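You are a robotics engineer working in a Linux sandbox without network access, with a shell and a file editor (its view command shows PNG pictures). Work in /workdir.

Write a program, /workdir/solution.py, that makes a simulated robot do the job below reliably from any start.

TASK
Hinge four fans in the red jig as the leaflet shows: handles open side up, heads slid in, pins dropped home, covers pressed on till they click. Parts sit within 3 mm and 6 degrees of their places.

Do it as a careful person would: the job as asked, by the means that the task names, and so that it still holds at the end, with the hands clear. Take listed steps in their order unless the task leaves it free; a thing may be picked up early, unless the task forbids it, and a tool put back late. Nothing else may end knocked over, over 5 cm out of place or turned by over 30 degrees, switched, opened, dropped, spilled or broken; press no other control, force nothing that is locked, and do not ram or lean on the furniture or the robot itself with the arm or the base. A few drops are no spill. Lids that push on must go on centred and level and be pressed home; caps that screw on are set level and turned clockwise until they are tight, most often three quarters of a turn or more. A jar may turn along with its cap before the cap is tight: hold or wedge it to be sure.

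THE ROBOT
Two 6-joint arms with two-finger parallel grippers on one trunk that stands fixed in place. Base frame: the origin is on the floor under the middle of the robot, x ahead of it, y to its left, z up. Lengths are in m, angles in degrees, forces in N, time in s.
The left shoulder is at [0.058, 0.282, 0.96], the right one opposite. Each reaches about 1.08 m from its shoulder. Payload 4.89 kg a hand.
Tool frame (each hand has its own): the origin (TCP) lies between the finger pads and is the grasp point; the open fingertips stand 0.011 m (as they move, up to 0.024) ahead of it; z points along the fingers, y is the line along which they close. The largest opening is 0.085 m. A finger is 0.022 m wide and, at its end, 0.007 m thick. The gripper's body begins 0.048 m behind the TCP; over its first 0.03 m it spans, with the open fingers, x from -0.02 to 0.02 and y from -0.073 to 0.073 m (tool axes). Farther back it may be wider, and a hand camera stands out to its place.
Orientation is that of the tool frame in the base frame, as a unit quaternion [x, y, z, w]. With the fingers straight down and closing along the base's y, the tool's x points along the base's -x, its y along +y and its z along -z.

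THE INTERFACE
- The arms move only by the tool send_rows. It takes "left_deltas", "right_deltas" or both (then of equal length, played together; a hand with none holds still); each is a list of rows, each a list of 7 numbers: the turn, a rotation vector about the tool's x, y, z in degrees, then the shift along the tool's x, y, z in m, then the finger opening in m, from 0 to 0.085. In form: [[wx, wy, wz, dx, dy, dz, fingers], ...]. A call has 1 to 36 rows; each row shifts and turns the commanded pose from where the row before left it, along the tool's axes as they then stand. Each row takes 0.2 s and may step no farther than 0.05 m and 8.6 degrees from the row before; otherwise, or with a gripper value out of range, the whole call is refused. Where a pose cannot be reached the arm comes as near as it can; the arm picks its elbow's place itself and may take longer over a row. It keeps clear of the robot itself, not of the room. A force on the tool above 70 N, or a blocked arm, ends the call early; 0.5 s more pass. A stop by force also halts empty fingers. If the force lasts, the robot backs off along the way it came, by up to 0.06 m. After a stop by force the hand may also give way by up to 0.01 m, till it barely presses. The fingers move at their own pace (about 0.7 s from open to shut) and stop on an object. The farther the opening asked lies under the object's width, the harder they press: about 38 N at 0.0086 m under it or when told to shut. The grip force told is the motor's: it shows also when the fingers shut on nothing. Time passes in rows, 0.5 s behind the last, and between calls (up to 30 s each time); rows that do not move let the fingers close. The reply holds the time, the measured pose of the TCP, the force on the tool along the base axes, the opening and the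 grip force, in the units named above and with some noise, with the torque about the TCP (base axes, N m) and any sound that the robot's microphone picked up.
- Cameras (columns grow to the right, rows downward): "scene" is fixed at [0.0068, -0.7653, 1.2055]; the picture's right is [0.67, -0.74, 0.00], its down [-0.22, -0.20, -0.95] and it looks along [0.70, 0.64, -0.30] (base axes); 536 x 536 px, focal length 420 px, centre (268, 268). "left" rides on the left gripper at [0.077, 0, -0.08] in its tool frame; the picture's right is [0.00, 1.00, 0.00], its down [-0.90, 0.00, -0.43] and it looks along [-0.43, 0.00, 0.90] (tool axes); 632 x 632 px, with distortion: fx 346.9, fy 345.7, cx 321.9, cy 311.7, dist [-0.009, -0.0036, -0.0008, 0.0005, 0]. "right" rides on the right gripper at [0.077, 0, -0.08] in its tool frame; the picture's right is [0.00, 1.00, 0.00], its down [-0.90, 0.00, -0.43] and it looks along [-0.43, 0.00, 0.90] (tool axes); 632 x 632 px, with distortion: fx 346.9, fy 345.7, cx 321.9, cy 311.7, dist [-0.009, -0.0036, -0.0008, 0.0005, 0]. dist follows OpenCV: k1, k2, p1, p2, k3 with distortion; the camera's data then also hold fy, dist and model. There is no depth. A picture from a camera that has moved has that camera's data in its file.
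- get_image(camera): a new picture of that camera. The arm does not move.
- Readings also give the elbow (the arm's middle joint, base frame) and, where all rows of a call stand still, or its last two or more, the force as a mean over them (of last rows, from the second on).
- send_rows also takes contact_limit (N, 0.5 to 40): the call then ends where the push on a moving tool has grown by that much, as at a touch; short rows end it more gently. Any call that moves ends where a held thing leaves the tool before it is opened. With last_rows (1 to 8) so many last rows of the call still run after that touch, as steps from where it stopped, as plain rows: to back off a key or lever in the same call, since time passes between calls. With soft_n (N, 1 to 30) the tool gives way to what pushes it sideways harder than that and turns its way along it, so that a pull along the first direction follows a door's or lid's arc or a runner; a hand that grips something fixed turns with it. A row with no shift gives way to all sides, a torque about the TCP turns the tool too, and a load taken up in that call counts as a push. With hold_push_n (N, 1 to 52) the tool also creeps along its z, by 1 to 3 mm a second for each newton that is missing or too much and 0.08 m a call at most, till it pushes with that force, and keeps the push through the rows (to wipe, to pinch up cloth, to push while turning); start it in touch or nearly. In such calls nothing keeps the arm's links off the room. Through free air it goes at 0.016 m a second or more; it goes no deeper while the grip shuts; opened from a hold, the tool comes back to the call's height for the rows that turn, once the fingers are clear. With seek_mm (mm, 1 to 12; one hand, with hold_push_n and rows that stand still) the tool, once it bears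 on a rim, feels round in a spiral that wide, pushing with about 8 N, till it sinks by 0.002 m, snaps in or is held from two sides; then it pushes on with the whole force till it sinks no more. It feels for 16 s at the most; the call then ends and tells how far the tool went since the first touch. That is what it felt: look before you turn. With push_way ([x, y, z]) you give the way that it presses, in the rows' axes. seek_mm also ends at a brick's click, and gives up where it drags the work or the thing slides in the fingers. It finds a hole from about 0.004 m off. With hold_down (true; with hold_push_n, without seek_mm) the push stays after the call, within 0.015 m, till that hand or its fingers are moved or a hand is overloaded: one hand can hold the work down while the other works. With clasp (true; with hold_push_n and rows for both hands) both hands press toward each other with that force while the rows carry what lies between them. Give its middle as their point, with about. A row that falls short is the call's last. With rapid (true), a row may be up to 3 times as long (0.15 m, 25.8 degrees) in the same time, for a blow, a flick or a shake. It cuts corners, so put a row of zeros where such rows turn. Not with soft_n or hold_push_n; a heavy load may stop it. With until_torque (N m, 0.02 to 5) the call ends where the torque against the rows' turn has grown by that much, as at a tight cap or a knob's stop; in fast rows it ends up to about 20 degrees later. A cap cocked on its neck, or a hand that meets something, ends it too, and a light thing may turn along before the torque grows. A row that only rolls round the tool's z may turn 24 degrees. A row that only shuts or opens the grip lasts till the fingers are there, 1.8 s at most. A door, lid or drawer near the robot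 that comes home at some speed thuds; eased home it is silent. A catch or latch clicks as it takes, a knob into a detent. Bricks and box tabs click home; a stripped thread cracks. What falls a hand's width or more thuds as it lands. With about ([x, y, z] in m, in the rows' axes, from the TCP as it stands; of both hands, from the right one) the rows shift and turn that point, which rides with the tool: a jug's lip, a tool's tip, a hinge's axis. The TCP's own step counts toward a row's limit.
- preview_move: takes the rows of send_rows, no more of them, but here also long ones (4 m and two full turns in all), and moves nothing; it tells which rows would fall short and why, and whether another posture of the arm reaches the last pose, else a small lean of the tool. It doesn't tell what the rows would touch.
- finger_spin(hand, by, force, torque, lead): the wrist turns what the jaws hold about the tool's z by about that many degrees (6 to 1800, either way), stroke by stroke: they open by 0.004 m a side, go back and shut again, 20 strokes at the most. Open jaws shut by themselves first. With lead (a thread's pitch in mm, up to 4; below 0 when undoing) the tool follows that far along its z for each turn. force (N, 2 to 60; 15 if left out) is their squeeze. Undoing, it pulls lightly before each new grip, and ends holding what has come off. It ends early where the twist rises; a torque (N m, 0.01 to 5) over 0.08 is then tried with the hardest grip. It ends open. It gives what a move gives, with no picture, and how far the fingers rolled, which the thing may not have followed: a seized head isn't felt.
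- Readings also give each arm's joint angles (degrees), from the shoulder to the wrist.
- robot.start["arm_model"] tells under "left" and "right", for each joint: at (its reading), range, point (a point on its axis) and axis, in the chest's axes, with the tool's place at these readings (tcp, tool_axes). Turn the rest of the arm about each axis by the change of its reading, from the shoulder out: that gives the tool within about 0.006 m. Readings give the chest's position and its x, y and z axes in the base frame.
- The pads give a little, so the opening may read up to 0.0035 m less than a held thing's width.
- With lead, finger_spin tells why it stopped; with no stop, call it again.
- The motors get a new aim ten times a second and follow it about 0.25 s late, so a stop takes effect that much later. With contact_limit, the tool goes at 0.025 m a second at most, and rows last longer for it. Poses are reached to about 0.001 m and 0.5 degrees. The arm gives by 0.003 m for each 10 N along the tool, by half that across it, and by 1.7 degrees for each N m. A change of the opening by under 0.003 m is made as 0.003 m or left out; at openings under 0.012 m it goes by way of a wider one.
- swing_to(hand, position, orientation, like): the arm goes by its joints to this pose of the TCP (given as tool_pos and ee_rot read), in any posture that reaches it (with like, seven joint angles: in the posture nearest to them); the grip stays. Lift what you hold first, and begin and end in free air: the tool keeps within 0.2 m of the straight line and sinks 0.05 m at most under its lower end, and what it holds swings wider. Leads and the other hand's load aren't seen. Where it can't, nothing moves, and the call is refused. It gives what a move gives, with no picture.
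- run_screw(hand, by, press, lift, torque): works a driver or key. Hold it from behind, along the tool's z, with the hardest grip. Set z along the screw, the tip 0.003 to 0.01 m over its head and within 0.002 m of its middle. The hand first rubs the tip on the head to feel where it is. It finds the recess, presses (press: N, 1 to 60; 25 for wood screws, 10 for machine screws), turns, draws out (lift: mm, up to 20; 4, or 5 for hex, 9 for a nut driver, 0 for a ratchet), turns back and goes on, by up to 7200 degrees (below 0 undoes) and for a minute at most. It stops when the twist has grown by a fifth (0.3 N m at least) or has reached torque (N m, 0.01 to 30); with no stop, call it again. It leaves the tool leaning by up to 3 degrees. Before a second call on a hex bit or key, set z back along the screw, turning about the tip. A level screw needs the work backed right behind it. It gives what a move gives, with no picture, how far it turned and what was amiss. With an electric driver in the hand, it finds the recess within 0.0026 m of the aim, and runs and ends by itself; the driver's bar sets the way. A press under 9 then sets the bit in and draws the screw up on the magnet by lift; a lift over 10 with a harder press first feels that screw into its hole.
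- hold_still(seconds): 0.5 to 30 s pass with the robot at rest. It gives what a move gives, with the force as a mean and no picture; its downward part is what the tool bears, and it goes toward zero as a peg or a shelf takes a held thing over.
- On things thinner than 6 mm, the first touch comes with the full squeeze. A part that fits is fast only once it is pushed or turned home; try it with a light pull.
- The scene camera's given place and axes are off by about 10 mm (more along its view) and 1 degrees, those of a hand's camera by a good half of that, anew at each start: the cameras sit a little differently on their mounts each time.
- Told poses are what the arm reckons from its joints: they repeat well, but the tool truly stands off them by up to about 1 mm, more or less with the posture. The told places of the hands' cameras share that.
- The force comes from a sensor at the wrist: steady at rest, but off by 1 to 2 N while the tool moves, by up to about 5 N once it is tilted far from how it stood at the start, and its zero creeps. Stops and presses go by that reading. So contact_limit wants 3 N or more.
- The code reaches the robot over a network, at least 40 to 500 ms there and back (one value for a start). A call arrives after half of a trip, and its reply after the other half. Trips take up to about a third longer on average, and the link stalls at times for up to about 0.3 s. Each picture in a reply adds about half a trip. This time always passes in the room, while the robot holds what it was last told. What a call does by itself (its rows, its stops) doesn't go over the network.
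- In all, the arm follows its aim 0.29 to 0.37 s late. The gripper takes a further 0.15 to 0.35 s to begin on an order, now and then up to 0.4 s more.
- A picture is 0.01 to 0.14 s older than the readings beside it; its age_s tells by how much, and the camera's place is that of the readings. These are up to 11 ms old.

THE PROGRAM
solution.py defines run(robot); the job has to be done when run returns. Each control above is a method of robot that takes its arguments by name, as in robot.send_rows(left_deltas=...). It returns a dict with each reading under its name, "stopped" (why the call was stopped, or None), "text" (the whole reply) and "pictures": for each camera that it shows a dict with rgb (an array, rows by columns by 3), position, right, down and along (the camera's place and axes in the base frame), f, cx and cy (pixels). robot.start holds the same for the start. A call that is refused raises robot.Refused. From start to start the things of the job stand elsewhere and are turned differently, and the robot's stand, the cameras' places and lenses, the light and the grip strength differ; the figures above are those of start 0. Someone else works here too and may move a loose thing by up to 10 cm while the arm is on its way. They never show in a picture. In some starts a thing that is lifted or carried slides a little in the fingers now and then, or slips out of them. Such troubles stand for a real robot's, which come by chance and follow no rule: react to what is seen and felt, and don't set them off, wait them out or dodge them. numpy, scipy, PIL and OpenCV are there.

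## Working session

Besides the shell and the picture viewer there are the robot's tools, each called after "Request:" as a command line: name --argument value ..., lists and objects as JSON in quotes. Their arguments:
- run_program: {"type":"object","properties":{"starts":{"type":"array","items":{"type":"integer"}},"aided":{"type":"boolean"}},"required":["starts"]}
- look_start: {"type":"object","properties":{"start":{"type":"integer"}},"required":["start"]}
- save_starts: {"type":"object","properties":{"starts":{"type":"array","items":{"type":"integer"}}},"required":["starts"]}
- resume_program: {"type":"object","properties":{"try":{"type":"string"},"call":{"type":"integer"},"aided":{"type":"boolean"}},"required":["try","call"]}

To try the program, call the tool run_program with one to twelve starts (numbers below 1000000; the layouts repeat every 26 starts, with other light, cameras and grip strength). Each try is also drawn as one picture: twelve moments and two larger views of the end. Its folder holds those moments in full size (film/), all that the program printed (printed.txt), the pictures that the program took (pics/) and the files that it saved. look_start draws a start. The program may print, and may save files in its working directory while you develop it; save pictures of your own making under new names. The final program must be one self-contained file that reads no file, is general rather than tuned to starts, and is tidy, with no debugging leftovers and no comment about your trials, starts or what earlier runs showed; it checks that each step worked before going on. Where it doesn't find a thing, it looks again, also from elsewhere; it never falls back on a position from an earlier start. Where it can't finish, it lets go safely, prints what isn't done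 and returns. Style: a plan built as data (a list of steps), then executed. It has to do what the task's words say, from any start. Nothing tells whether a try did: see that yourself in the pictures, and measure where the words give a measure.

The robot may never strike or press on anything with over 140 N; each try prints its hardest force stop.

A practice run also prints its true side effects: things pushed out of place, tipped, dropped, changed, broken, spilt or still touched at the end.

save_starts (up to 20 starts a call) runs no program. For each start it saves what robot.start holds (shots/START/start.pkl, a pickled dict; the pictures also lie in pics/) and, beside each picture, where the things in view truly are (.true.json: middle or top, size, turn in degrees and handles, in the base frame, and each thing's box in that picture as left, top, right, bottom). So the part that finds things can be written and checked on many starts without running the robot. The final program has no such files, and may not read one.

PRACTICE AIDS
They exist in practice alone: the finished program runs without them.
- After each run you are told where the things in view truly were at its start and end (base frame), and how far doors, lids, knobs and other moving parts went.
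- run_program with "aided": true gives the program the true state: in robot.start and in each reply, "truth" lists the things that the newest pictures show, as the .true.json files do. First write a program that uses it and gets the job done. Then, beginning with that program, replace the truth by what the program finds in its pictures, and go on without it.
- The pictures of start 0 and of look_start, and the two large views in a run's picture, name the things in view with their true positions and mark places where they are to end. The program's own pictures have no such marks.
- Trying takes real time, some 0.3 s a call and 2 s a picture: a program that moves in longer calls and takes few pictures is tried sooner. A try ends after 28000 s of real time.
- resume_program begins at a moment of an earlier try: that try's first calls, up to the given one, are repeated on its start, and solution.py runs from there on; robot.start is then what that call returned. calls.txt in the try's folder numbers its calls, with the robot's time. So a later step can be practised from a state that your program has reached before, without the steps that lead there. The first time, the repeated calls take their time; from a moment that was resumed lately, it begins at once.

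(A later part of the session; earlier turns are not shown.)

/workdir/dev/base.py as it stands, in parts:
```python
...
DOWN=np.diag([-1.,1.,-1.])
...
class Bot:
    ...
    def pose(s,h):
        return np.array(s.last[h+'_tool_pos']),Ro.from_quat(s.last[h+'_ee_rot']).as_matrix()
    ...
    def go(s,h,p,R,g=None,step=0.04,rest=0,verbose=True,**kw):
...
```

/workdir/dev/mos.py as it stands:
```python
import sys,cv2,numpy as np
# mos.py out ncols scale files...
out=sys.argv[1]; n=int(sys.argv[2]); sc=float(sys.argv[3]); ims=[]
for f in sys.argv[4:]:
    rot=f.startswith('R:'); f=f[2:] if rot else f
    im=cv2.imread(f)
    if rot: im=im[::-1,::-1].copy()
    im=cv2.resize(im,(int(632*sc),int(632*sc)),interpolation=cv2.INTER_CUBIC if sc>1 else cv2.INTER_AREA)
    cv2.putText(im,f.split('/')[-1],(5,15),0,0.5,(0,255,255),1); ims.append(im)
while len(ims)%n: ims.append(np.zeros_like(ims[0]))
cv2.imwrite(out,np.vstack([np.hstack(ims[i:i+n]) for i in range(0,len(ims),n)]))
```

```bash
cd /workdir; head -26 runs/005_start0/printed.txt | cut -c1-900; cd runs/005_start0; python3 ../../dev/mos.py /workdir/dev/o.png 3 1 R:v_x0.png R:v_x21.png R:v_y85.png R:v_y35.png R:v_y21.png R:v_y00.png
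```

```text
go right [ 0.75 -0.2   0.9 ] err mm [-0.3  0.1  0.9] deg [ 0.1146  0.     -0.1146] F [-0.6, 0.0, -0.1] w 0.0852 None t 2.4 []
move read [0.7497, -0.1999, 0.9009] [ 0.11  0.   -0.11] cam [ 0.7496 -0.1999  0.9004] [ 0.084 -0.121 -0.159] [7.0, 36.5, 0.0, 77.4, 114.0, 89.9, 7.1] 2.4
hold read [0.7499, -0.2002, 0.9] [ 0.11 -0.11 -0.11] cam [ 0.7499 -0.1999  0.9   ] [ 0.073 -0.121 -0.164] [7.0, 36.5, 0.0, 77.5, 114.2, 90.0, 7.1] 4.0
hold read [0.7499, -0.2002, 0.9] [ 0.11 -0.11 -0.11] cam [ 0.7499 -0.2     0.8999] [ 0.073 -0.121 -0.162] [7.0, 36.5, 0.0, 77.5, 114.2, 90.0, 7.1] 5.6
hold read [0.7499, -0.2002, 0.9] [ 0.11 -0.11 -0.11] cam [ 0.7499 -0.1999  0.8999] [ 0.075 -0.121 -0.16 ] [7.0, 36.5, 0.0, 77.5, 114.2, 90.0, 7.1] 7.2
zero read [0.7499, -0.2002, 0.9] [ 0.11 -0.11 -0.11] cam [ 0.7499 -0.1999  0.8999] [ 0.075 -0.121 -0.16 ] [7.0, 36.5, 0.0, 77.5, 114.2, 90.0, 7.1] 8.7
zero read [0.7499, -0.2002, 0.9] [ 0.11 -0.11 -0.11] cam [ 0.7499 -0.1999  0.8999] [ 0.073 -0.121 -0.162] [7.0, 36.5, 0.0, 77.5, 114.2, 89.9, 7.1] 10.1
zero read [0.7499, -0.2002, 0.9] [ 0.11 -0.11 -0.11] cam [ 0.7499 -0.1999  0.8999] [ 0.073 -0.121 -0.164] [7.0, 36.5, 0.0, 77.5, 114.2, 89.9, 7.1] 11.5
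zero read [0.7499, -0.2002, 0.9] [ 0.11 -0.11 -0.11] cam [ 0.7499 -0.1999  0.8999] [ 0.073 -0.121 -0.164] [7.0, 36.5, 0.0, 77.5, 114.2, 89.9, 7.1] 12.9
+.2 read [0.7499, -0.2002, 0.9] [ 0.11 -0.11 -0.11] cam [ 0.7499 -0.1999  0.8999] [ 0.073 -0.121 -0.162] [7.0, 36.5, 0.0, 77.5, 114.2, 89.9, 7.1] 14.3
+.2 read [0.7499, -0.2002, 0.9] [ 0.11 -0.11 -0.11] cam [ 0.7499 -0.1999  0.8999] [ 0.073 -0.121 -0.164] [7.0, 36.5, 0.0, 77.5, 114.2, 89.9, 7.1] 15.8
+.2 read [0.7499, -0.2002, 0.9] [ 0.11 -0.11 -0.11] cam [ 0.7499 -0.2     0.8999] [ 0.073 -0.121 -0.162] [7.0, 36.5, 0.0, 77.5, 114.2, 90.0, 7.1] 17.4
+.2 read [0.7499, -0.2002, 0.9] [ 0.11 -0.11 -0.11] cam [ 0.7499 -0.2     0.8999] [ 0.073 -0.121 -0.162] [7.0, 36.5, 0.0, 77.5, 114.2, 90.0, 7.1] 18.8
+40 read [0.7087, -0.2002, 0.8997] [ 0.11 -0.23 -0.11] cam [ 0.7086 -0.1998  0.8997] [ 0.104 -0.142 -0.139] [7.4, 31.6, 0.0, 85.9, 117.7, 90.0, 7.5] 20.2
-40 read [0.7491, -0.2002, 0.8996] [ 0.11 -0.11 -0.11] cam [ 0.7492 -0.2     0.9002] [ 0.092 -0.116 -0.115] [7.0, 36.5, 0.0, 77.6, 114.2, 90.0, 7.1] 21.8
+40 read [0.7095, -0.2005, 0.8993] [ 0.11 -0.23 -0.11] cam [ 0.7099 -0.2001  0.8998] [ 0.073 -0.129 -0.137] [7.4, 31.7, 0.0, 85.7, 117.6, 90.0, 7.5] 23.2
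-40 read [0.7494, -0.2001, 0.9002] [ 0.11 -0.11 -0.11] cam [ 0.7492 -0.2     0.9005] [ 0.075 -0.116 -0.116] [7.0, 36.5, 0.0, 77.5, 114.1, 89.9, 7.1] 24.6
+40 read [0.7097, -0.2005, 0.8993] [ 0.11 -0.11 -0.11] cam [ 0.7098 -0.2003  0.8994] [ 0.09  -0.129 -0.144] [7.4, 31.8, 0.0, 85.6, 117.5, 89.9, 7.5] 26.8
-40 read [0.749, -0.1998, 0.9001] [ 0.11 -0.11 -0.11] cam [ 0.7492 -0.1997  0.9003] [ 0.089 -0.134 -0.128] [7.0, 36.4, 0.0, 77.6, 114.2, 90.0, 7.1] 29.1
turn read [0.7088, -0.2002, 0.8997] [ 0.11 -0.11 -8.02] cam [ 0.7087 -0.1998  0.9001] [ 0.117  0.029 -7.969] [7.4, 31.6, 0.0, 85.7, 117.4, 89.9, 15.4] 30.5
back read [0.7487, -0.2001, 0.9004] [ 0.11  0.11 -0.23] cam [ 0.7485 -0.1998  0.9003] [ 0.094  0.069 -0.26 ] [7.0, 36.5, 0.0, 77.4, 113.8, 89.9, 7.2] 32.1
turn read [0.7086, -0.2, 0.8997] [ 0.11  0.   -7.91] cam [ 0.7086 -0.1997  0.9002] [ 0.094  0.107 -7.939] [7.4, 31.7, 0.0, 85.6, 117.3, 89.9, 15.4] 33.6
back read [0.7493, -0.1999, 0.9007] [0.11 0.11 0.11] cam [ 0.7491 -0.1996  0.9006] [0.094 0.043 0.048] [7.0, 36.5, 0.0, 77.3, 113.7, 89.9, 6.9] 35.2
{'stopped': None, 'text': 'right hand would fall short: row 1 (row 1: joint 3 at its end (1 is at the shoulder); short by 0.109 m and 0.0 degrees; no clear posture reaches the last pose from here)', 'right hand would fall short': 'row 1 (row 1: joint 3 at its end (1 is at the shoulder); short by 0.109 m and 0.0 degrees; no clear posture reaches the last pose from here)', 'pictures': {}}
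go left [0.55 0.35 1.08] err mm [-0.4  0.1  0.2] deg [-0.3438 -0.2292  0.1146] F [0.5, -0.3, -0.2] w 0.0852 None t 37.0 []
go right [ 0.822  -0.17    0.9625] err mm [-0.1263 -0.2     0.1781] deg [ 0.     -0.0158  0.    ] F [-0.3, -0.4, -0.2] w 0.0852 None t 38.7 []
```

View /workdir/dev/o.png

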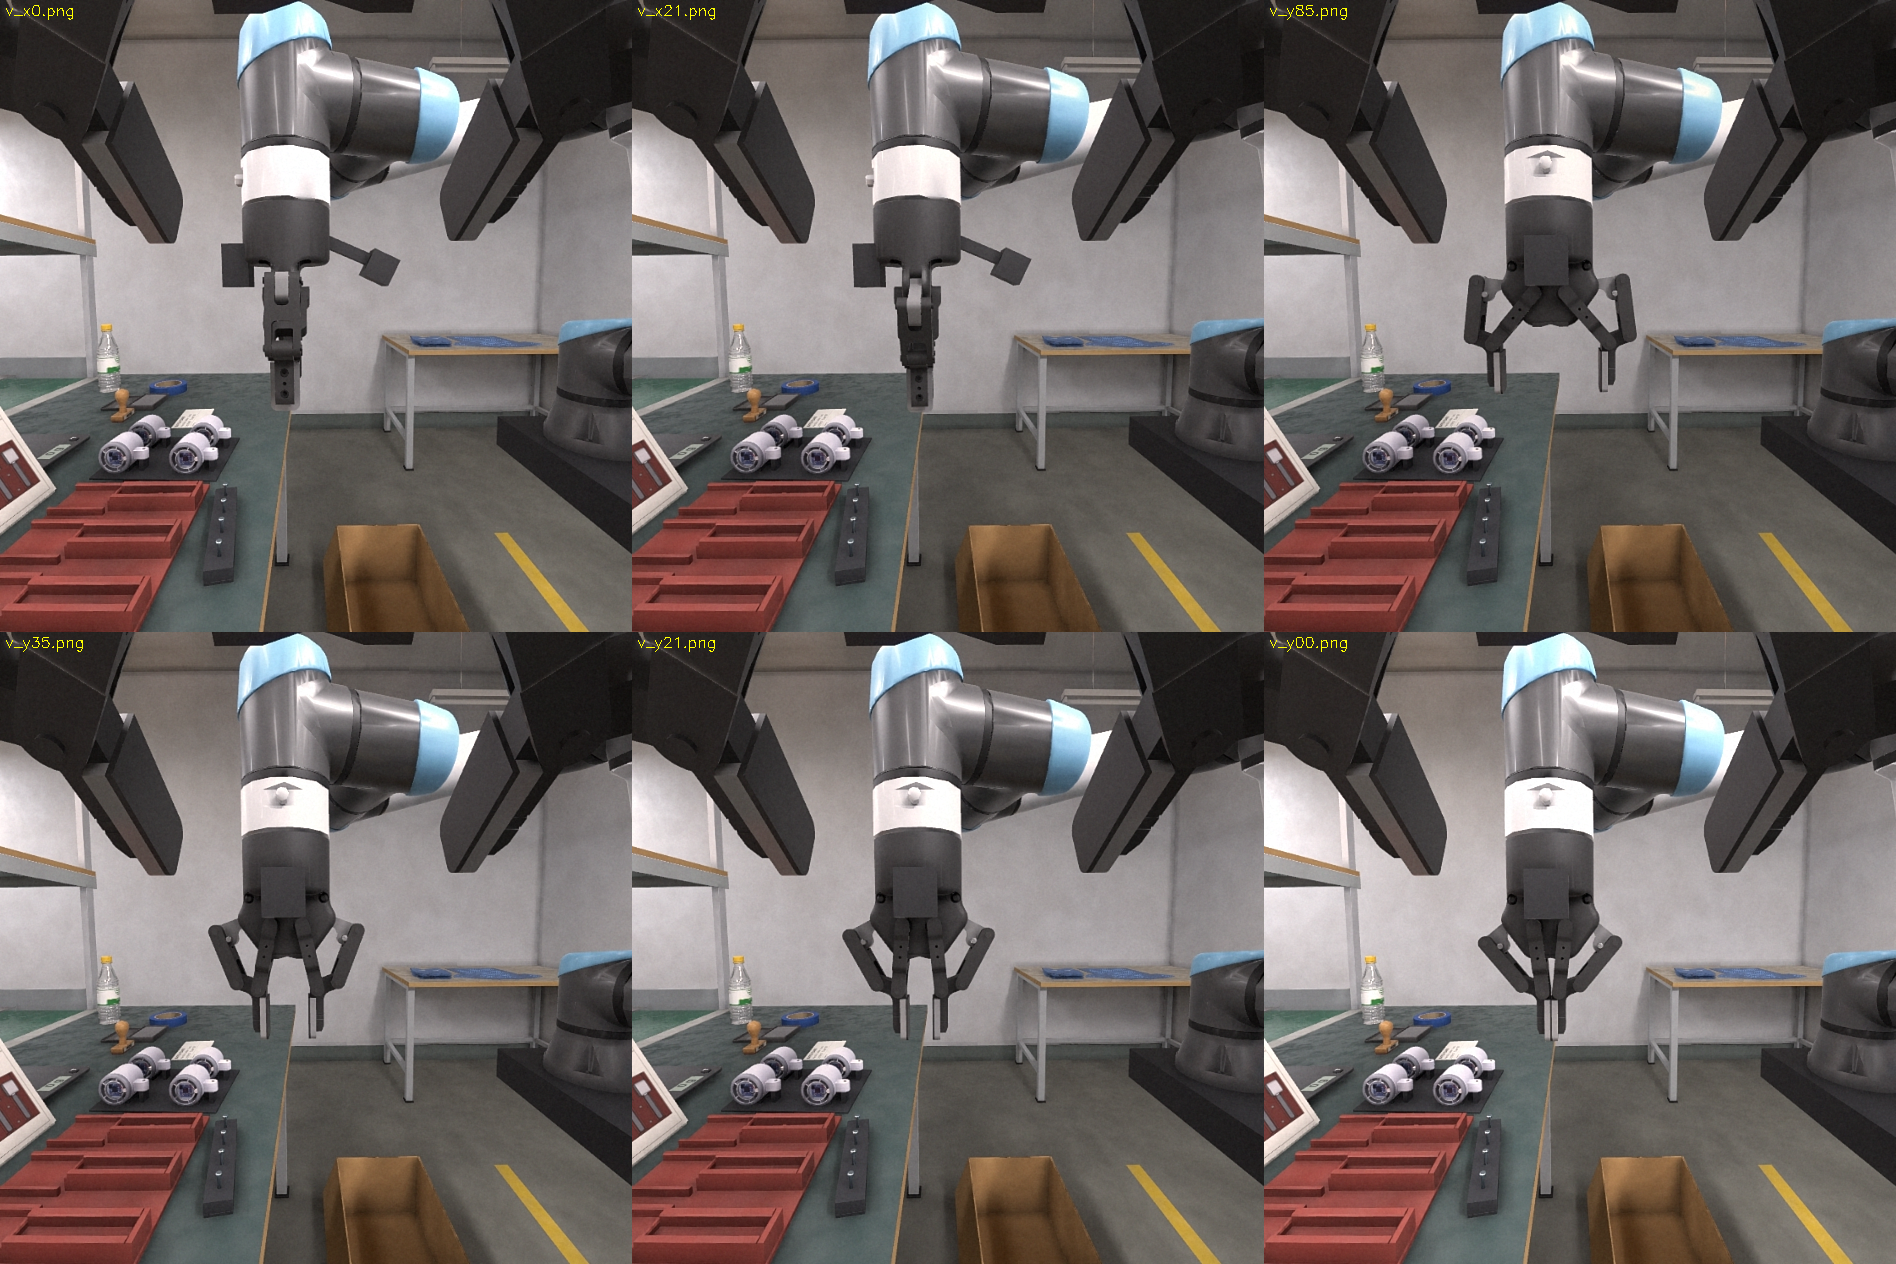

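```bash
cd /workdir; cat dev/base.py > solution.py; cat >> solution.py <<'E'
def run(robot):
    b=Bot(robot)
    b.go('right',[0.80,-0.2,0.9],DOWN)
    b.last=robot.hold_still(seconds=1); p0=b.pose('right')[0]; cmd=np.zeros(3)
    def mv(tag,steps,hold=True,**kw):
        nonlocal cmd
        rows=[[0,0,0,*(DOWN@np.array(s)/1000),0.085] for s in steps]; cmd=cmd+np.sum(steps,0)
        b.last=robot.send_rows(right_deltas=rows,**kw); e1=(b.pose('right')[0]-p0)*1000-cmd; t=b.last['t']
        b.last=robot.hold_still(seconds=0.5); e2=(b.pose('right')[0]-p0)*1000-cmd
        print(tag,'cmd',cmd.round(1),'err',e1.round(1),'later',e2.round(1),b.last['right_ee_rot'],t)
    for i in range(8): mv('x.3',[[.3,0,0]])
    for i in range(8): mv('x-.3',[[-.3,0,0]])
    for i in range(6): mv('y.3',[[0,.3,0]])
    for i in range(6): mv('y-.3',[[0,-.3,0]])
    for i in range(4): mv('y1',[[0,1,0]])
    for i in range(4): mv('y-1',[[0,-1,0]])
    for i in range(4): mv('z-1',[[0,0,-1]])
    for i in range(3):
        mv('up',[[0,0,20]]); mv('down',[[0,0,-5]]*4)
    for i in range(3):
        mv('up',[[0,.3,20]]); mv('downc',[[0,0,-5]]*4,contact_limit=5)
    for i in range(3):
        mv('side',[[20,20,20]]); mv('back',[[-20,-20,-10]]+[[0,0,-2]]*5)
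    for i in range(3):
        mv('side',[[-20,-20,20]]); mv('back',[[20,20,-10]]+[[0,0,-2]]*5)
    for i in range(4):
        mv('dither',[[.3,0,0],[2,2,0],[-4,-4,0],[3,3,0],[-1.5,-1.5,0],[.5,.5,0]])
E
```

```text
(no output)
```

Request:
run_program --starts '[0]' --aided true

```text
start 0: the program ran to its end; ended at 175 s after 138 calls; force stops 0; side effects: none; picture: runs/006_start0/film.png
truly, at the start (base frame, m): open fan handle middle [0.908, 0.061, 0.779], turned 168.0 degrees; loose fan head middle [0.781, -0.412, 0.792], turned -2.0 degrees; hinge pin middle [0.685, -0.184, 0.78], turned -80.0 degrees; open fan handle middle [0.914, 0.118, 0.779], turned 0.0 degrees; loose fan head middle [0.906, -0.418, 0.792], turned -2.0 degrees; hinge pin middle [0.691, -0.224, 0.78], turned -80.0 degrees; open fan handle middle [1.023, 0.201, 0.779], turned 62.0 degrees; loose fan head middle [0.778, -0.502, 0.792], turned -2.0 degrees; hinge pin middle [0.698, -0.263, 0.78], turned -80.0 degrees; open fan handle middle [0.918, 0.305, 0.779], turned 175.0 degrees; loose fan head middle [0.902, -0.508, 0.792], turned -2.0 degrees; hinge pin middle [0.705, -0.303, 0.78], turned -80.0 degrees; grey handle cover middle [0.739, 0.076, 0.774], turned 2.0 degrees; grey handle cover middle [0.738, 0.127, 0.774], turned 2.0 degrees; grey handle cover middle [0.736, 0.178, 0.774], turned 2.0 degrees; grey handle cover middle [0.735, 0.229, 0.774], turned 1.0 degrees
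truly, at the end (base frame, m): open fan handle middle [0.908, 0.061, 0.779], turned 168.0 degrees; loose fan head middle [0.781, -0.412, 0.792], turned -2.0 degrees; hinge pin middle [0.685, -0.184, 0.78], turned -80.0 degrees; open fan handle middle [0.914, 0.118, 0.779], turned 0.0 degrees; loose fan head middle [0.906, -0.418, 0.792], turned -2.0 degrees; hinge pin middle [0.691, -0.224, 0.78], turned -80.0 degrees; open fan handle middle [1.023, 0.201, 0.779], turned 62.0 degrees; loose fan head middle [0.778, -0.502, 0.792], turned -2.0 degrees; hinge pin middle [0.698, -0.263, 0.78], turned -80.0 degrees; open fan handle middle [0.918, 0.305, 0.779], turned 175.0 degrees; loose fan head middle [0.902, -0.508, 0.792], turned -2.0 degrees; hinge pin middle [0.705, -0.303, 0.78], turned -80.0 degrees; grey handle cover middle [0.739, 0.076, 0.774], turned 2.0 degrees; grey handle cover middle [0.738, 0.127, 0.774], turned 2.0 degrees; grey handle cover middle [0.736, 0.178, 0.774], turned 2.0 degrees; grey handle cover middle [0.735, 0.229, 0.774], turned 1.0 degrees
.001, 1.0, 0.001, 0.001] 105.8
up cmd [-0.  0. 16.] err [-0.1 -0.5  0.5] later [-0.1 -0.4  0.1] [0.001, 1.0, 0.001, 0.001] 108.1
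down cmd [-0.  0. -4.] err [ 0.  -0.5  0.4] later [ 0.  -0.5  0.2] [0.001, 1.0, 0.001, 0.001] 111.0
up cmd [-0.   0.3 16. ] err [ 0.4 -0.1 -0.1] later [ 0.2 -0.1 -0.2] [0.001, 1.0, 0.001, 0.001] 113.3
downc cmd [-0.   0.3 -4. ] err [ 0.3 -0.2 -0. ] later [ 0.3 -0.2 -0. ] [0.001, 1.0, 0.001, 0.001] 116.2
up cmd [-0.   0.6 16. ] err [ 0.5 -0.3  0. ] later [ 0.3 -0.3  0. ] [0.001, 1.0, 0.001, 0.001] 118.5
downc cmd [-0.   0.6 -4. ] err [-0.2 -0.6 -0.3] later [-0.2 -0.6 -0.1] [0.001, 1.0, 0.001, 0.001] 121.4
up cmd [-0.   0.9 16. ] err [-0.2 -0.3 -0.4] later [-0.4 -0.1 -0.1] [0.001, 1.0, 0.001, 0.001] 123.7
downc cmd [-0.   0.9 -4. ] err [-0.2 -0.1  0.1] later [-0.3 -0.1  0.3] [0.001, 1.0, 0.001, 0.001] 126.6
side cmd [20.  20.9 16. ] err [-0.2 -0.2  0.4] later [-0.2 -0.1  0.2] [0.001, 1.0, 0.001, 0.001] 128.9
back cmd [ 0.   0.9 -4. ] err [ 0.1  0.  -0.1] later [ 0.1  0.  -0.1] [0.001, 1.0, 0.001, 0.001] 132.2
side cmd [20.  20.9 16. ] err [0.  0.2 0. ] later [-0.1  0.   0.2] [0.001, 1.0, 0.001, 0.001] 134.5
back cmd [ 0.   0.9 -4. ] err [ 0.3 -0.3  0.4] later [ 0.2 -0.3  0.5] [0.001, 1.0, 0.001, 0.001] 137.8
side cmd [20.  20.9 16. ] err [-0.5 -0.1 -0.2] later [-0.5 -0.2 -0.3] [0.001, 1.0, 0.001, 0.001] 140.1
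back cmd [ 0.   0.9 -4. ] err [ 0.  -0.6 -0.2] later [ 0.  -0.5 -0.1] [0.001, 1.0, 0.001, 0.001] 143.4
side cmd [-20.  -19.1  16. ] err [ 0.2 -0.2  0.3] later [ 0.2 -0.3  0.3] [0.001, 1.0, 0.001, 0.001] 145.8
back cmd [ 0.   0.9 -4. ] err [ 0.4 -0.2  0.2] later [ 0.4 -0.3  0.3] [0.001, 1.0, 0.001, 0.001] 149.1
side cmd [-20.  -19.1  16. ] err [-0.   0.2 -0.5] later [-0.1 -0.   0.3] [0.001, 1.0, 0.001, 0.001] 151.4
back cmd [ 0.   0.9 -4. ] err [ 0.  -0.1  0.4] later [ 0.  -0.1  0.5] [0.001, 1.0, 0.001, 0.001] 154.7
side cmd [-20.  -19.1  16. ] err [ 0.1 -0.1 -0.1] later [-0.  -0.1 -0.1] [0.001, 1.0, 0.001, 0.001] 157.0
back cmd [ 0.   0.9 -4. ] err [ 0.4 -0.1  0.1] later [ 0.5 -0.1  0.2] [0.001, 1.0, 0.001, 0.001] 160.4
dither cmd [ 0.3  0.9 -4. ] err [ 0.3 -0.3 -0.4] later [ 0.3 -0.3 -0.4] [0.001, 1.0, 0.001, 0.001] 163.7
dither cmd [ 0.6  0.9 -4. ] err [ 0.3 -0.3 -0.2] later [ 0.2 -0.3 -0.2] [0.001, 1.0, 0.001, 0.001] 167.0
dither cmd [ 0.9  0.9 -4. ] err [ 0.  -0.4 -0.1] later [-0.1 -0.4 -0.1] [0.001, 1.0, 0.001, 0.001] 170.3
dither cmd [ 1.2  0.9 -4. ] err [0.2 0.2 0.2] later [0.2 0.3 0.1] [0.001, 1.0, 0.001, 0.001] 173.5
```

```bash
cd /workdir; cat runs/006_start0/printed.txt
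```

```text
go right [ 0.8 -0.2  0.9] err mm [ 0.4 -0.1  0.8] deg [ 0.1146  0.     -0.1146] F [0.1, -0.2, 0.4] w 0.0852 None t 2.6 []
x.3 cmd [0.3 0.  0. ] err [-0.3  0.   0. ] later [-0.3  0.   0. ] [0.001, 1.0, 0.001, 0.001] 5.4
x.3 cmd [0.6 0.  0. ] err [-0.6  0.   0. ] later [-0.6  0.   0. ] [0.001, 1.0, 0.001, 0.001] 7.7
x.3 cmd [0.9 0.  0. ] err [ 0.7 -0.1 -0.2] later [ 0.7 -0.1 -0.1] [0.001, 1.0, 0.001, 0.001] 9.9
x.3 cmd [1.2 0.  0. ] err [ 0.4 -0.1 -0.1] later [ 0.4  0.  -0.1] [0.001, 1.0, 0.001, 0.001] 12.2
x.3 cmd [1.5 0.  0. ] err [ 0.1 -0.1 -0.1] later [ 0.1 -0.1 -0.1] [0.001, 1.0, 0.001, 0.001] 14.5
x.3 cmd [1.8 0.  0. ] err [-0.2 -0.1 -0.1] later [-0.2 -0.1 -0.1] [0.001, 1.0, 0.001, 0.001] 16.8
x.3 cmd [2.1 0.  0. ] err [-0.5 -0.1 -0.1] later [-0.5 -0.1 -0.1] [0.001, 1.0, 0.001, 0.001] 19.1
x.3 cmd [2.4 0.  0. ] err [ 0.5 -0.3 -0.2] later [ 0.4 -0.3 -0.1] [0.001, 1.0, 0.001, 0.001] 21.4
x-.3 cmd [2.1 0.  0. ] err [ 0.7 -0.3 -0.1] later [ 0.7 -0.2 -0.1] [0.001, 1.0, 0.001, 0.001] 23.7
x-.3 cmd [1.8 0.  0. ] err [-0.4 -0.2 -0.1] later [-0.4 -0.2 -0.1] [0.001, 1.0, 0.001, 0.001] 26.0
x-.3 cmd [1.5 0.  0. ] err [-0.1 -0.2 -0.1] later [-0.1 -0.2 -0.1] [0.001, 1.0, 0.001, 0.001] 28.3
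x-.3 cmd [1.2 0.  0. ] err [ 0.2 -0.2 -0.1] later [ 0.2 -0.2 -0.1] [0.001, 1.0, 0.001, 0.001] 30.9
x-.3 cmd [0.9 0.  0. ] err [ 0.5 -0.2 -0.1] later [ 0.5 -0.2 -0.1] [0.001, 1.0, 0.001, 0.001] 33.2
x-.3 cmd [0.6 0.  0. ] err [ 0.8 -0.2 -0.1] later [ 0.8 -0.2 -0.1] [0.001, 1.0, 0.001, 0.001] 35.4
x-.3 cmd [0.3 0.  0. ] err [-0.2 -0.1  0. ] later [-0.2 -0.1 -0.1] [0.001, 1.0, 0.001, 0.001] 37.7
x-.3 cmd [-0.  0.  0.] err [ 0.1 -0.1 -0.1] later [ 0.1 -0.1 -0.1] [0.001, 1.0, 0.001, 0.001] 40.0
y.3 cmd [-0.   0.3  0. ] err [ 0.1 -0.4 -0.1] later [ 0.1 -0.4 -0.1] [0.001, 1.0, 0.001, 0.001] 42.3
y.3 cmd [-0.   0.6  0. ] err [ 0.1 -0.7 -0.1] later [ 0.1 -0.7 -0.1] [0.001, 1.0, 0.001, 0.001] 44.6
y.3 cmd [-0.   0.9  0. ] err [ 0.1  0.2 -0.4] later [ 0.2  0.2 -0.3] [0.001, 1.0, 0.001, 0.001] 46.9
y.3 cmd [-0.   1.2  0. ] err [ 0.2 -0.1 -0.4] later [ 0.2 -0.1 -0.4] [0.001, 1.0, 0.001, 0.001] 49.2
y.3 cmd [-0.   1.5  0. ] err [ 0.2 -0.4 -0.3] later [ 0.2 -0.4 -0.3] [0.001, 1.0, 0.001, 0.001] 51.5
y.3 cmd [-0.   1.8  0. ] err [ 0.2 -0.7 -0.3] later [ 0.2 -0.7 -0.3] [0.001, 1.0, 0.001, 0.001] 53.9
y-.3 cmd [-0.   1.5  0. ] err [ 0.2 -0.4 -0.4] later [ 0.2 -0.4 -0.4] [0.001, 1.0, 0.001, 0.001] 56.3
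y-.3 cmd [-0.   1.2  0. ] err [ 0.2 -0.1 -0.3] later [ 0.2 -0.1 -0.4] [0.001, 1.0, 0.001, 0.001] 58.6
y-.3 cmd [-0.   0.9  0. ] err [ 0.2  0.2 -0.4] later [ 0.2  0.2 -0.4] [0.001, 1.0, 0.001, 0.001] 60.9
y-.3 cmd [-0.   0.6  0. ] err [ 0.  -0.7 -0.1] later [ 0.  -0.6 -0.2] [0.001, 1.0, 0.001, 0.001] 63.2
y-.3 cmd [-0.   0.3  0. ] err [ 0.  -0.3 -0.2] later [ 0.  -0.4 -0.2] [0.001, 1.0, 0.001, 0.001] 65.5
y-.3 cmd [-0. -0.  0.] err [ 0.  -0.1 -0.2] later [ 0.   0.  -0.1] [0.001, 1.0, 0.001, 0.001] 67.8
y1 cmd [-0.  1.  0.] err [ 0.2  0.4 -0.1] later [ 0.3  0.4 -0.1] [0.001, 1.0, 0.001, 0.001] 70.1
y1 cmd [-0.  2.  0.] err [ 0.3 -0.6 -0.1] later [ 0.3 -0.7 -0.1] [0.001, 1.0, 0.001, 0.001] 72.4
y1 cmd [-0.  3.  0.] err [ 0.3 -0.3 -0.2] later [ 0.3 -0.4 -0.2] [0.001, 1.0, 0.001, 0.001] 74.7
y1 cmd [-0.  4.  0.] err [ 0.3  0.1 -0.2] later [ 0.3  0.  -0.2] [0.001, 1.0, 0.001, 0.001] 77.0
y-1 cmd [-0.  3.  0.] err [ 0.3 -0.4 -0.1] later [ 0.3 -0.3 -0.1] [0.001, 1.0, 0.001, 0.001] 79.3
y-1 cmd [-0.  2.  0.] err [ 0.  -0.9 -0.3] later [-0.1 -0.9 -0.2] [0.001, 1.0, 0.001, 0.001] 81.7
y-1 cmd [-0.  1.  0.] err [-0.1  0.2 -0.2] later [-0.1  0.2 -0.2] [0.001, 1.0, 0.001, 0.001] 84.0
y-1 cmd [-0.  0.  0.] err [ 0.2 -0.2 -0.1] later [ 0.2 -0.2 -0.2] [0.001, 1.0, 0.001, 0.001] 86.3
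z-1 cmd [-0.  0. -1.] err [ 0.2 -0.4 -0.3] later [ 0.2 -0.4 -0.2] [0.001, 1.0, 0.001, 0.001] 88.6
z-1 cmd [-0.  0. -2.] err [-0.2 -0.2 -0.1] later [-0.1 -0.2 -0. ] [0.001, 1.0, 0.001, 0.001] 90.9
z-1 cmd [-0.  0. -3.] err [ 0.1 -0.3 -0.3] later [ 0.1 -0.3 -0.3] [0.001, 1.0, 0.001, 0.001] 93.2
z-1 cmd [-0.  0. -4.] err [-0.1 -0.1 -0.4] later [-0.1 -0.1 -0.4] [0.001, 1.0, 0.001, 0.001] 95.5
up cmd [-0.  0. 16.] err [ 0.3 -0.2 -0.2] later [ 0.2 -0.1 -0.1] [0.001, 1.0, 0.001, 0.001] 97.8
down cmd [-0.  0. -4.] err [ 0.  -0.3  0.1] later [ 0.1 -0.3  0.3] [0.001, 1.0, 0.001, 0.001] 100.7
up cmd [-0.  0. 16.] err [ 0.1 -0.4  0. ] later [ 0.  -0.3 -0.1] [0.001, 1.0, 0.001, 0.001] 103.0
down cmd [-0.  0. -4.] err [-0.3 -0.1  0.5] later [-0.3 -0.1  0.7] [0.001, 1.0, 0.001, 0.001] 105.8
up cmd [-0.  0. 16.] err [-0.1 -0.5  0.5] later [-0.1 -0.4  0.1] [0.001, 1.0, 0.001, 0.001] 108.1
down cmd [-0.  0. -4.] err [ 0.  -0.5  0.4] later [ 0.  -0.5  0.2] [0.001, 1.0, 0.001, 0.001] 111.0
up cmd [-0.   0.3 16. ] err [ 0.4 -0.1 -0.1] later [ 0.2 -0.1 -0.2] [0.001, 1.0, 0.001, 0.001] 113.3
downc cmd [-0.   0.3 -4. ] err [ 0.3 -0.2 -0. ] later [ 0.3 -0.2 -0. ] [0.001, 1.0, 0.001, 0.001] 116.2
up cmd [-0.   0.6 16. ] err [ 0.5 -0.3  0. ] later [ 0.3 -0.3  0. ] [0.001, 1.0, 0.001, 0.001] 118.5
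downc cmd [-0.   0.6 -4. ] err [-0.2 -0.6 -0.3] later [-0.2 -0.6 -0.1] [0.001, 1.0, 0.001, 0.001] 121.4
up cmd [-0.   0.9 16. ] err [-0.2 -0.3 -0.4] later [-0.4 -0.1 -0.1] [0.001, 1.0, 0.001, 0.001] 123.7
downc cmd [-0.   0.9 -4. ] err [-0.2 -0.1  0.1] later [-0.3 -0.1  0.3] [0.001, 1.0, 0.001, 0.001] 126.6
side cmd [20.  20.9 16. ] err [-0.2 -0.2  0.4] later [-0.2 -0.1  0.2] [0.001, 1.0, 0.001, 0.001] 128.9
back cmd [ 0.   0.9 -4. ] err [ 0.1  0.  -0.1] later [ 0.1  0.  -0.1] [0.001, 1.0, 0.001, 0.001] 132.2
side cmd [20.  20.9 16. ] err [0.  0.2 0. ] later [-0.1  0.   0.2] [0.001, 1.0, 0.001, 0.001] 134.5
back cmd [ 0.   0.9 -4. ] err [ 0.3 -0.3  0.4] later [ 0.2 -0.3  0.5] [0.001, 1.0, 0.001, 0.001] 137.8
side cmd [20.  20.9 16. ] err [-0.5 -0.1 -0.2] later [-0.5 -0.2 -0.3] [0.001, 1.0, 0.001, 0.001] 140.1
back cmd [ 0.   0.9 -4. ] err [ 0.  -0.6 -0.2] later [ 0.  -0.5 -0.1] [0.001, 1.0, 0.001, 0.001] 143.4
side cmd [-20.  -19.1  16. ] err [ 0.2 -0.2  0.3] later [ 0.2 -0.3  0.3] [0.001, 1.0, 0.001, 0.001] 145.8
back cmd [ 0.   0.9 -4. ] err [ 0.4 -0.2  0.2] later [ 0.4 -0.3  0.3] [0.001, 1.0, 0.001, 0.001] 149.1
side cmd [-20.  -19.1  16. ] err [-0.   0.2 -0.5] later [-0.1 -0.   0.3] [0.001, 1.0, 0.001, 0.001] 151.4
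back cmd [ 0.   0.9 -4. ] err [ 0.  -0.1  0.4] later [ 0.  -0.1  0.5] [0.001, 1.0, 0.001, 0.001] 154.7
side cmd [-20.  -19.1  16. ] err [ 0.1 -0.1 -0.1] later [-0.  -0.1 -0.1] [0.001, 1.0, 0.001, 0.001] 157.0
back cmd [ 0.   0.9 -4. ] err [ 0.4 -0.1  0.1] later [ 0.5 -0.1  0.2] [0.001, 1.0, 0.001, 0.001] 160.4
dither cmd [ 0.3  0.9 -4. ] err [ 0.3 -0.3 -0.4] later [ 0.3 -0.3 -0.4] [0.001, 1.0, 0.001, 0.001] 163.7
dither cmd [ 0.6  0.9 -4. ] err [ 0.3 -0.3 -0.2] later [ 0.2 -0.3 -0.2] [0.001, 1.0, 0.001, 0.001] 167.0
dither cmd [ 0.9  0.9 -4. ] err [ 0.  -0.4 -0.1] later [-0.1 -0.4 -0.1] [0.001, 1.0, 0.001, 0.001] 170.3
dither cmd [ 1.2  0.9 -4. ] err [0.2 0.2 0.2] later [0.2 0.3 0.1] [0.001, 1.0, 0.001, 0.001] 173.5
```

```bash
cd /workdir/runs/005_start0; python3 ../../dev/mos.py /workdir/dev/o.png 3 1 R:v_k1.png R:v_k2.png R:v_k3.png R:v_k4.png R:v_k5.png R:v_k6.png; python3 ../../dev/mos.py /workdir/dev/o2.png 3 1 R:v_h1.png R:v_h2.png R:v_h3.png R:v_p2.png R:v_g20.png R:v_g00.png; cd /workdir; python3 dev/ba2.py runs/005_start0/log.pkl 0 28 | tail -32 | grep -v '^[jkhp]'
```

```text
[-0.1144 -3.6434  5.0897  0.1088  0.0585  0.1776] 32.13743405424984
[-0.1081 -3.6807  5.1563  0.1025  0.0593  0.175 ] 32.1632671784688
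[-0.0612 -3.4551  5.1009  0.1338  0.0352  0.1687] [-0.  0.  0.  0. -0.] 0.21183755998016068
[[-0.0113  0.1555  0.1071 -0.0038 -0.0209  0.021 ]
 [ 0.0565 -0.0596  0.1014 -0.0238  0.011   0.0269]
 [ 0.2878 -0.0206  0.1249 -0.0015  0.096  -0.0151]
 [-0.1239 -0.0227 -0.0313 -0.0165 -0.0135  0.0083]
 [ 0.0646 -0.3272 -0.102   0.0147 -0.0021  0.0039]
 [ 0.172  -0.1239 -0.0322  0.0253 -0.0681  0.0125]
 [-0.0977  0.047  -0.1879 -0.0441 -0.0451  0.0359]
 [ 0.3296 -0.017  -0.018  -0.0372  0.0477  0.0124]
 [ 0.012  -0.2835 -0.0134  0.0223  0.0328  0.0036]
 [-0.155   0.1186  0.1188  0.017  -0.0021 -0.0056]
 [ 0.087   0.1063  0.0173  0.0619 -0.0148 -0.0827]
 [-0.0111 -0.0681  0.0138  0.0012 -0.0398 -0.0302]
 [ 0.0346 -0.0081 -0.3497  0.0059  0.0063 -0.0047]
 [-0.1254  0.0576 -0.0352 -0.0111 -0.0325  0.0112]
 [-0.041   0.0531  0.0745 -0.0023 -0.0074  0.0102]
 [ 0.0248  0.1633 -0.2122  0.0184 -0.0321 -0.0225]
 [-0.0907  0.3705 -0.0475 -0.0576 -0.0245  0.0318]
 [ 0.1331 -0.0722  0.3096  0.0509  0.0829 -0.0273]
 [-0.2669  0.0651  0.2736 -0.0298 -0.0089 -0.0336]
 [ 0.1108  0.0275 -0.0829  0.0091  0.0107  0.0128]
 [ 0.0027 -0.1816 -0.0623 -0.0078  0.0079  0.013 ]
 [ 0.138  -0.1008  0.1147 -0.0037  0.0008 -0.0032]
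 [-0.1577  0.2168 -0.0209  0.0061 -0.0277  0.0552]
 [ 0.1228  0.1337  0.2928  0.029   0.0284 -0.0388]
 [-0.0523 -0.0064 -0.2057 -0.0119 -0.0123 -0.0197]
 [-0.2434 -0.2128  0.1282 -0.0206 -0.0031  0.0007]
 [-0.0849 -0.0178 -0.2551 -0.034   0.017  -0.0097]
 [-0.1149  0.0075 -0.0207 -0.0042  0.0004  0.0339]]
[-0.2476 -3.4747  4.3661  0.0936  0.0047  0.1893] [-0.2487 -0.2758  0.5041  0.0184 -0.1426] 0.20694621534210658
```

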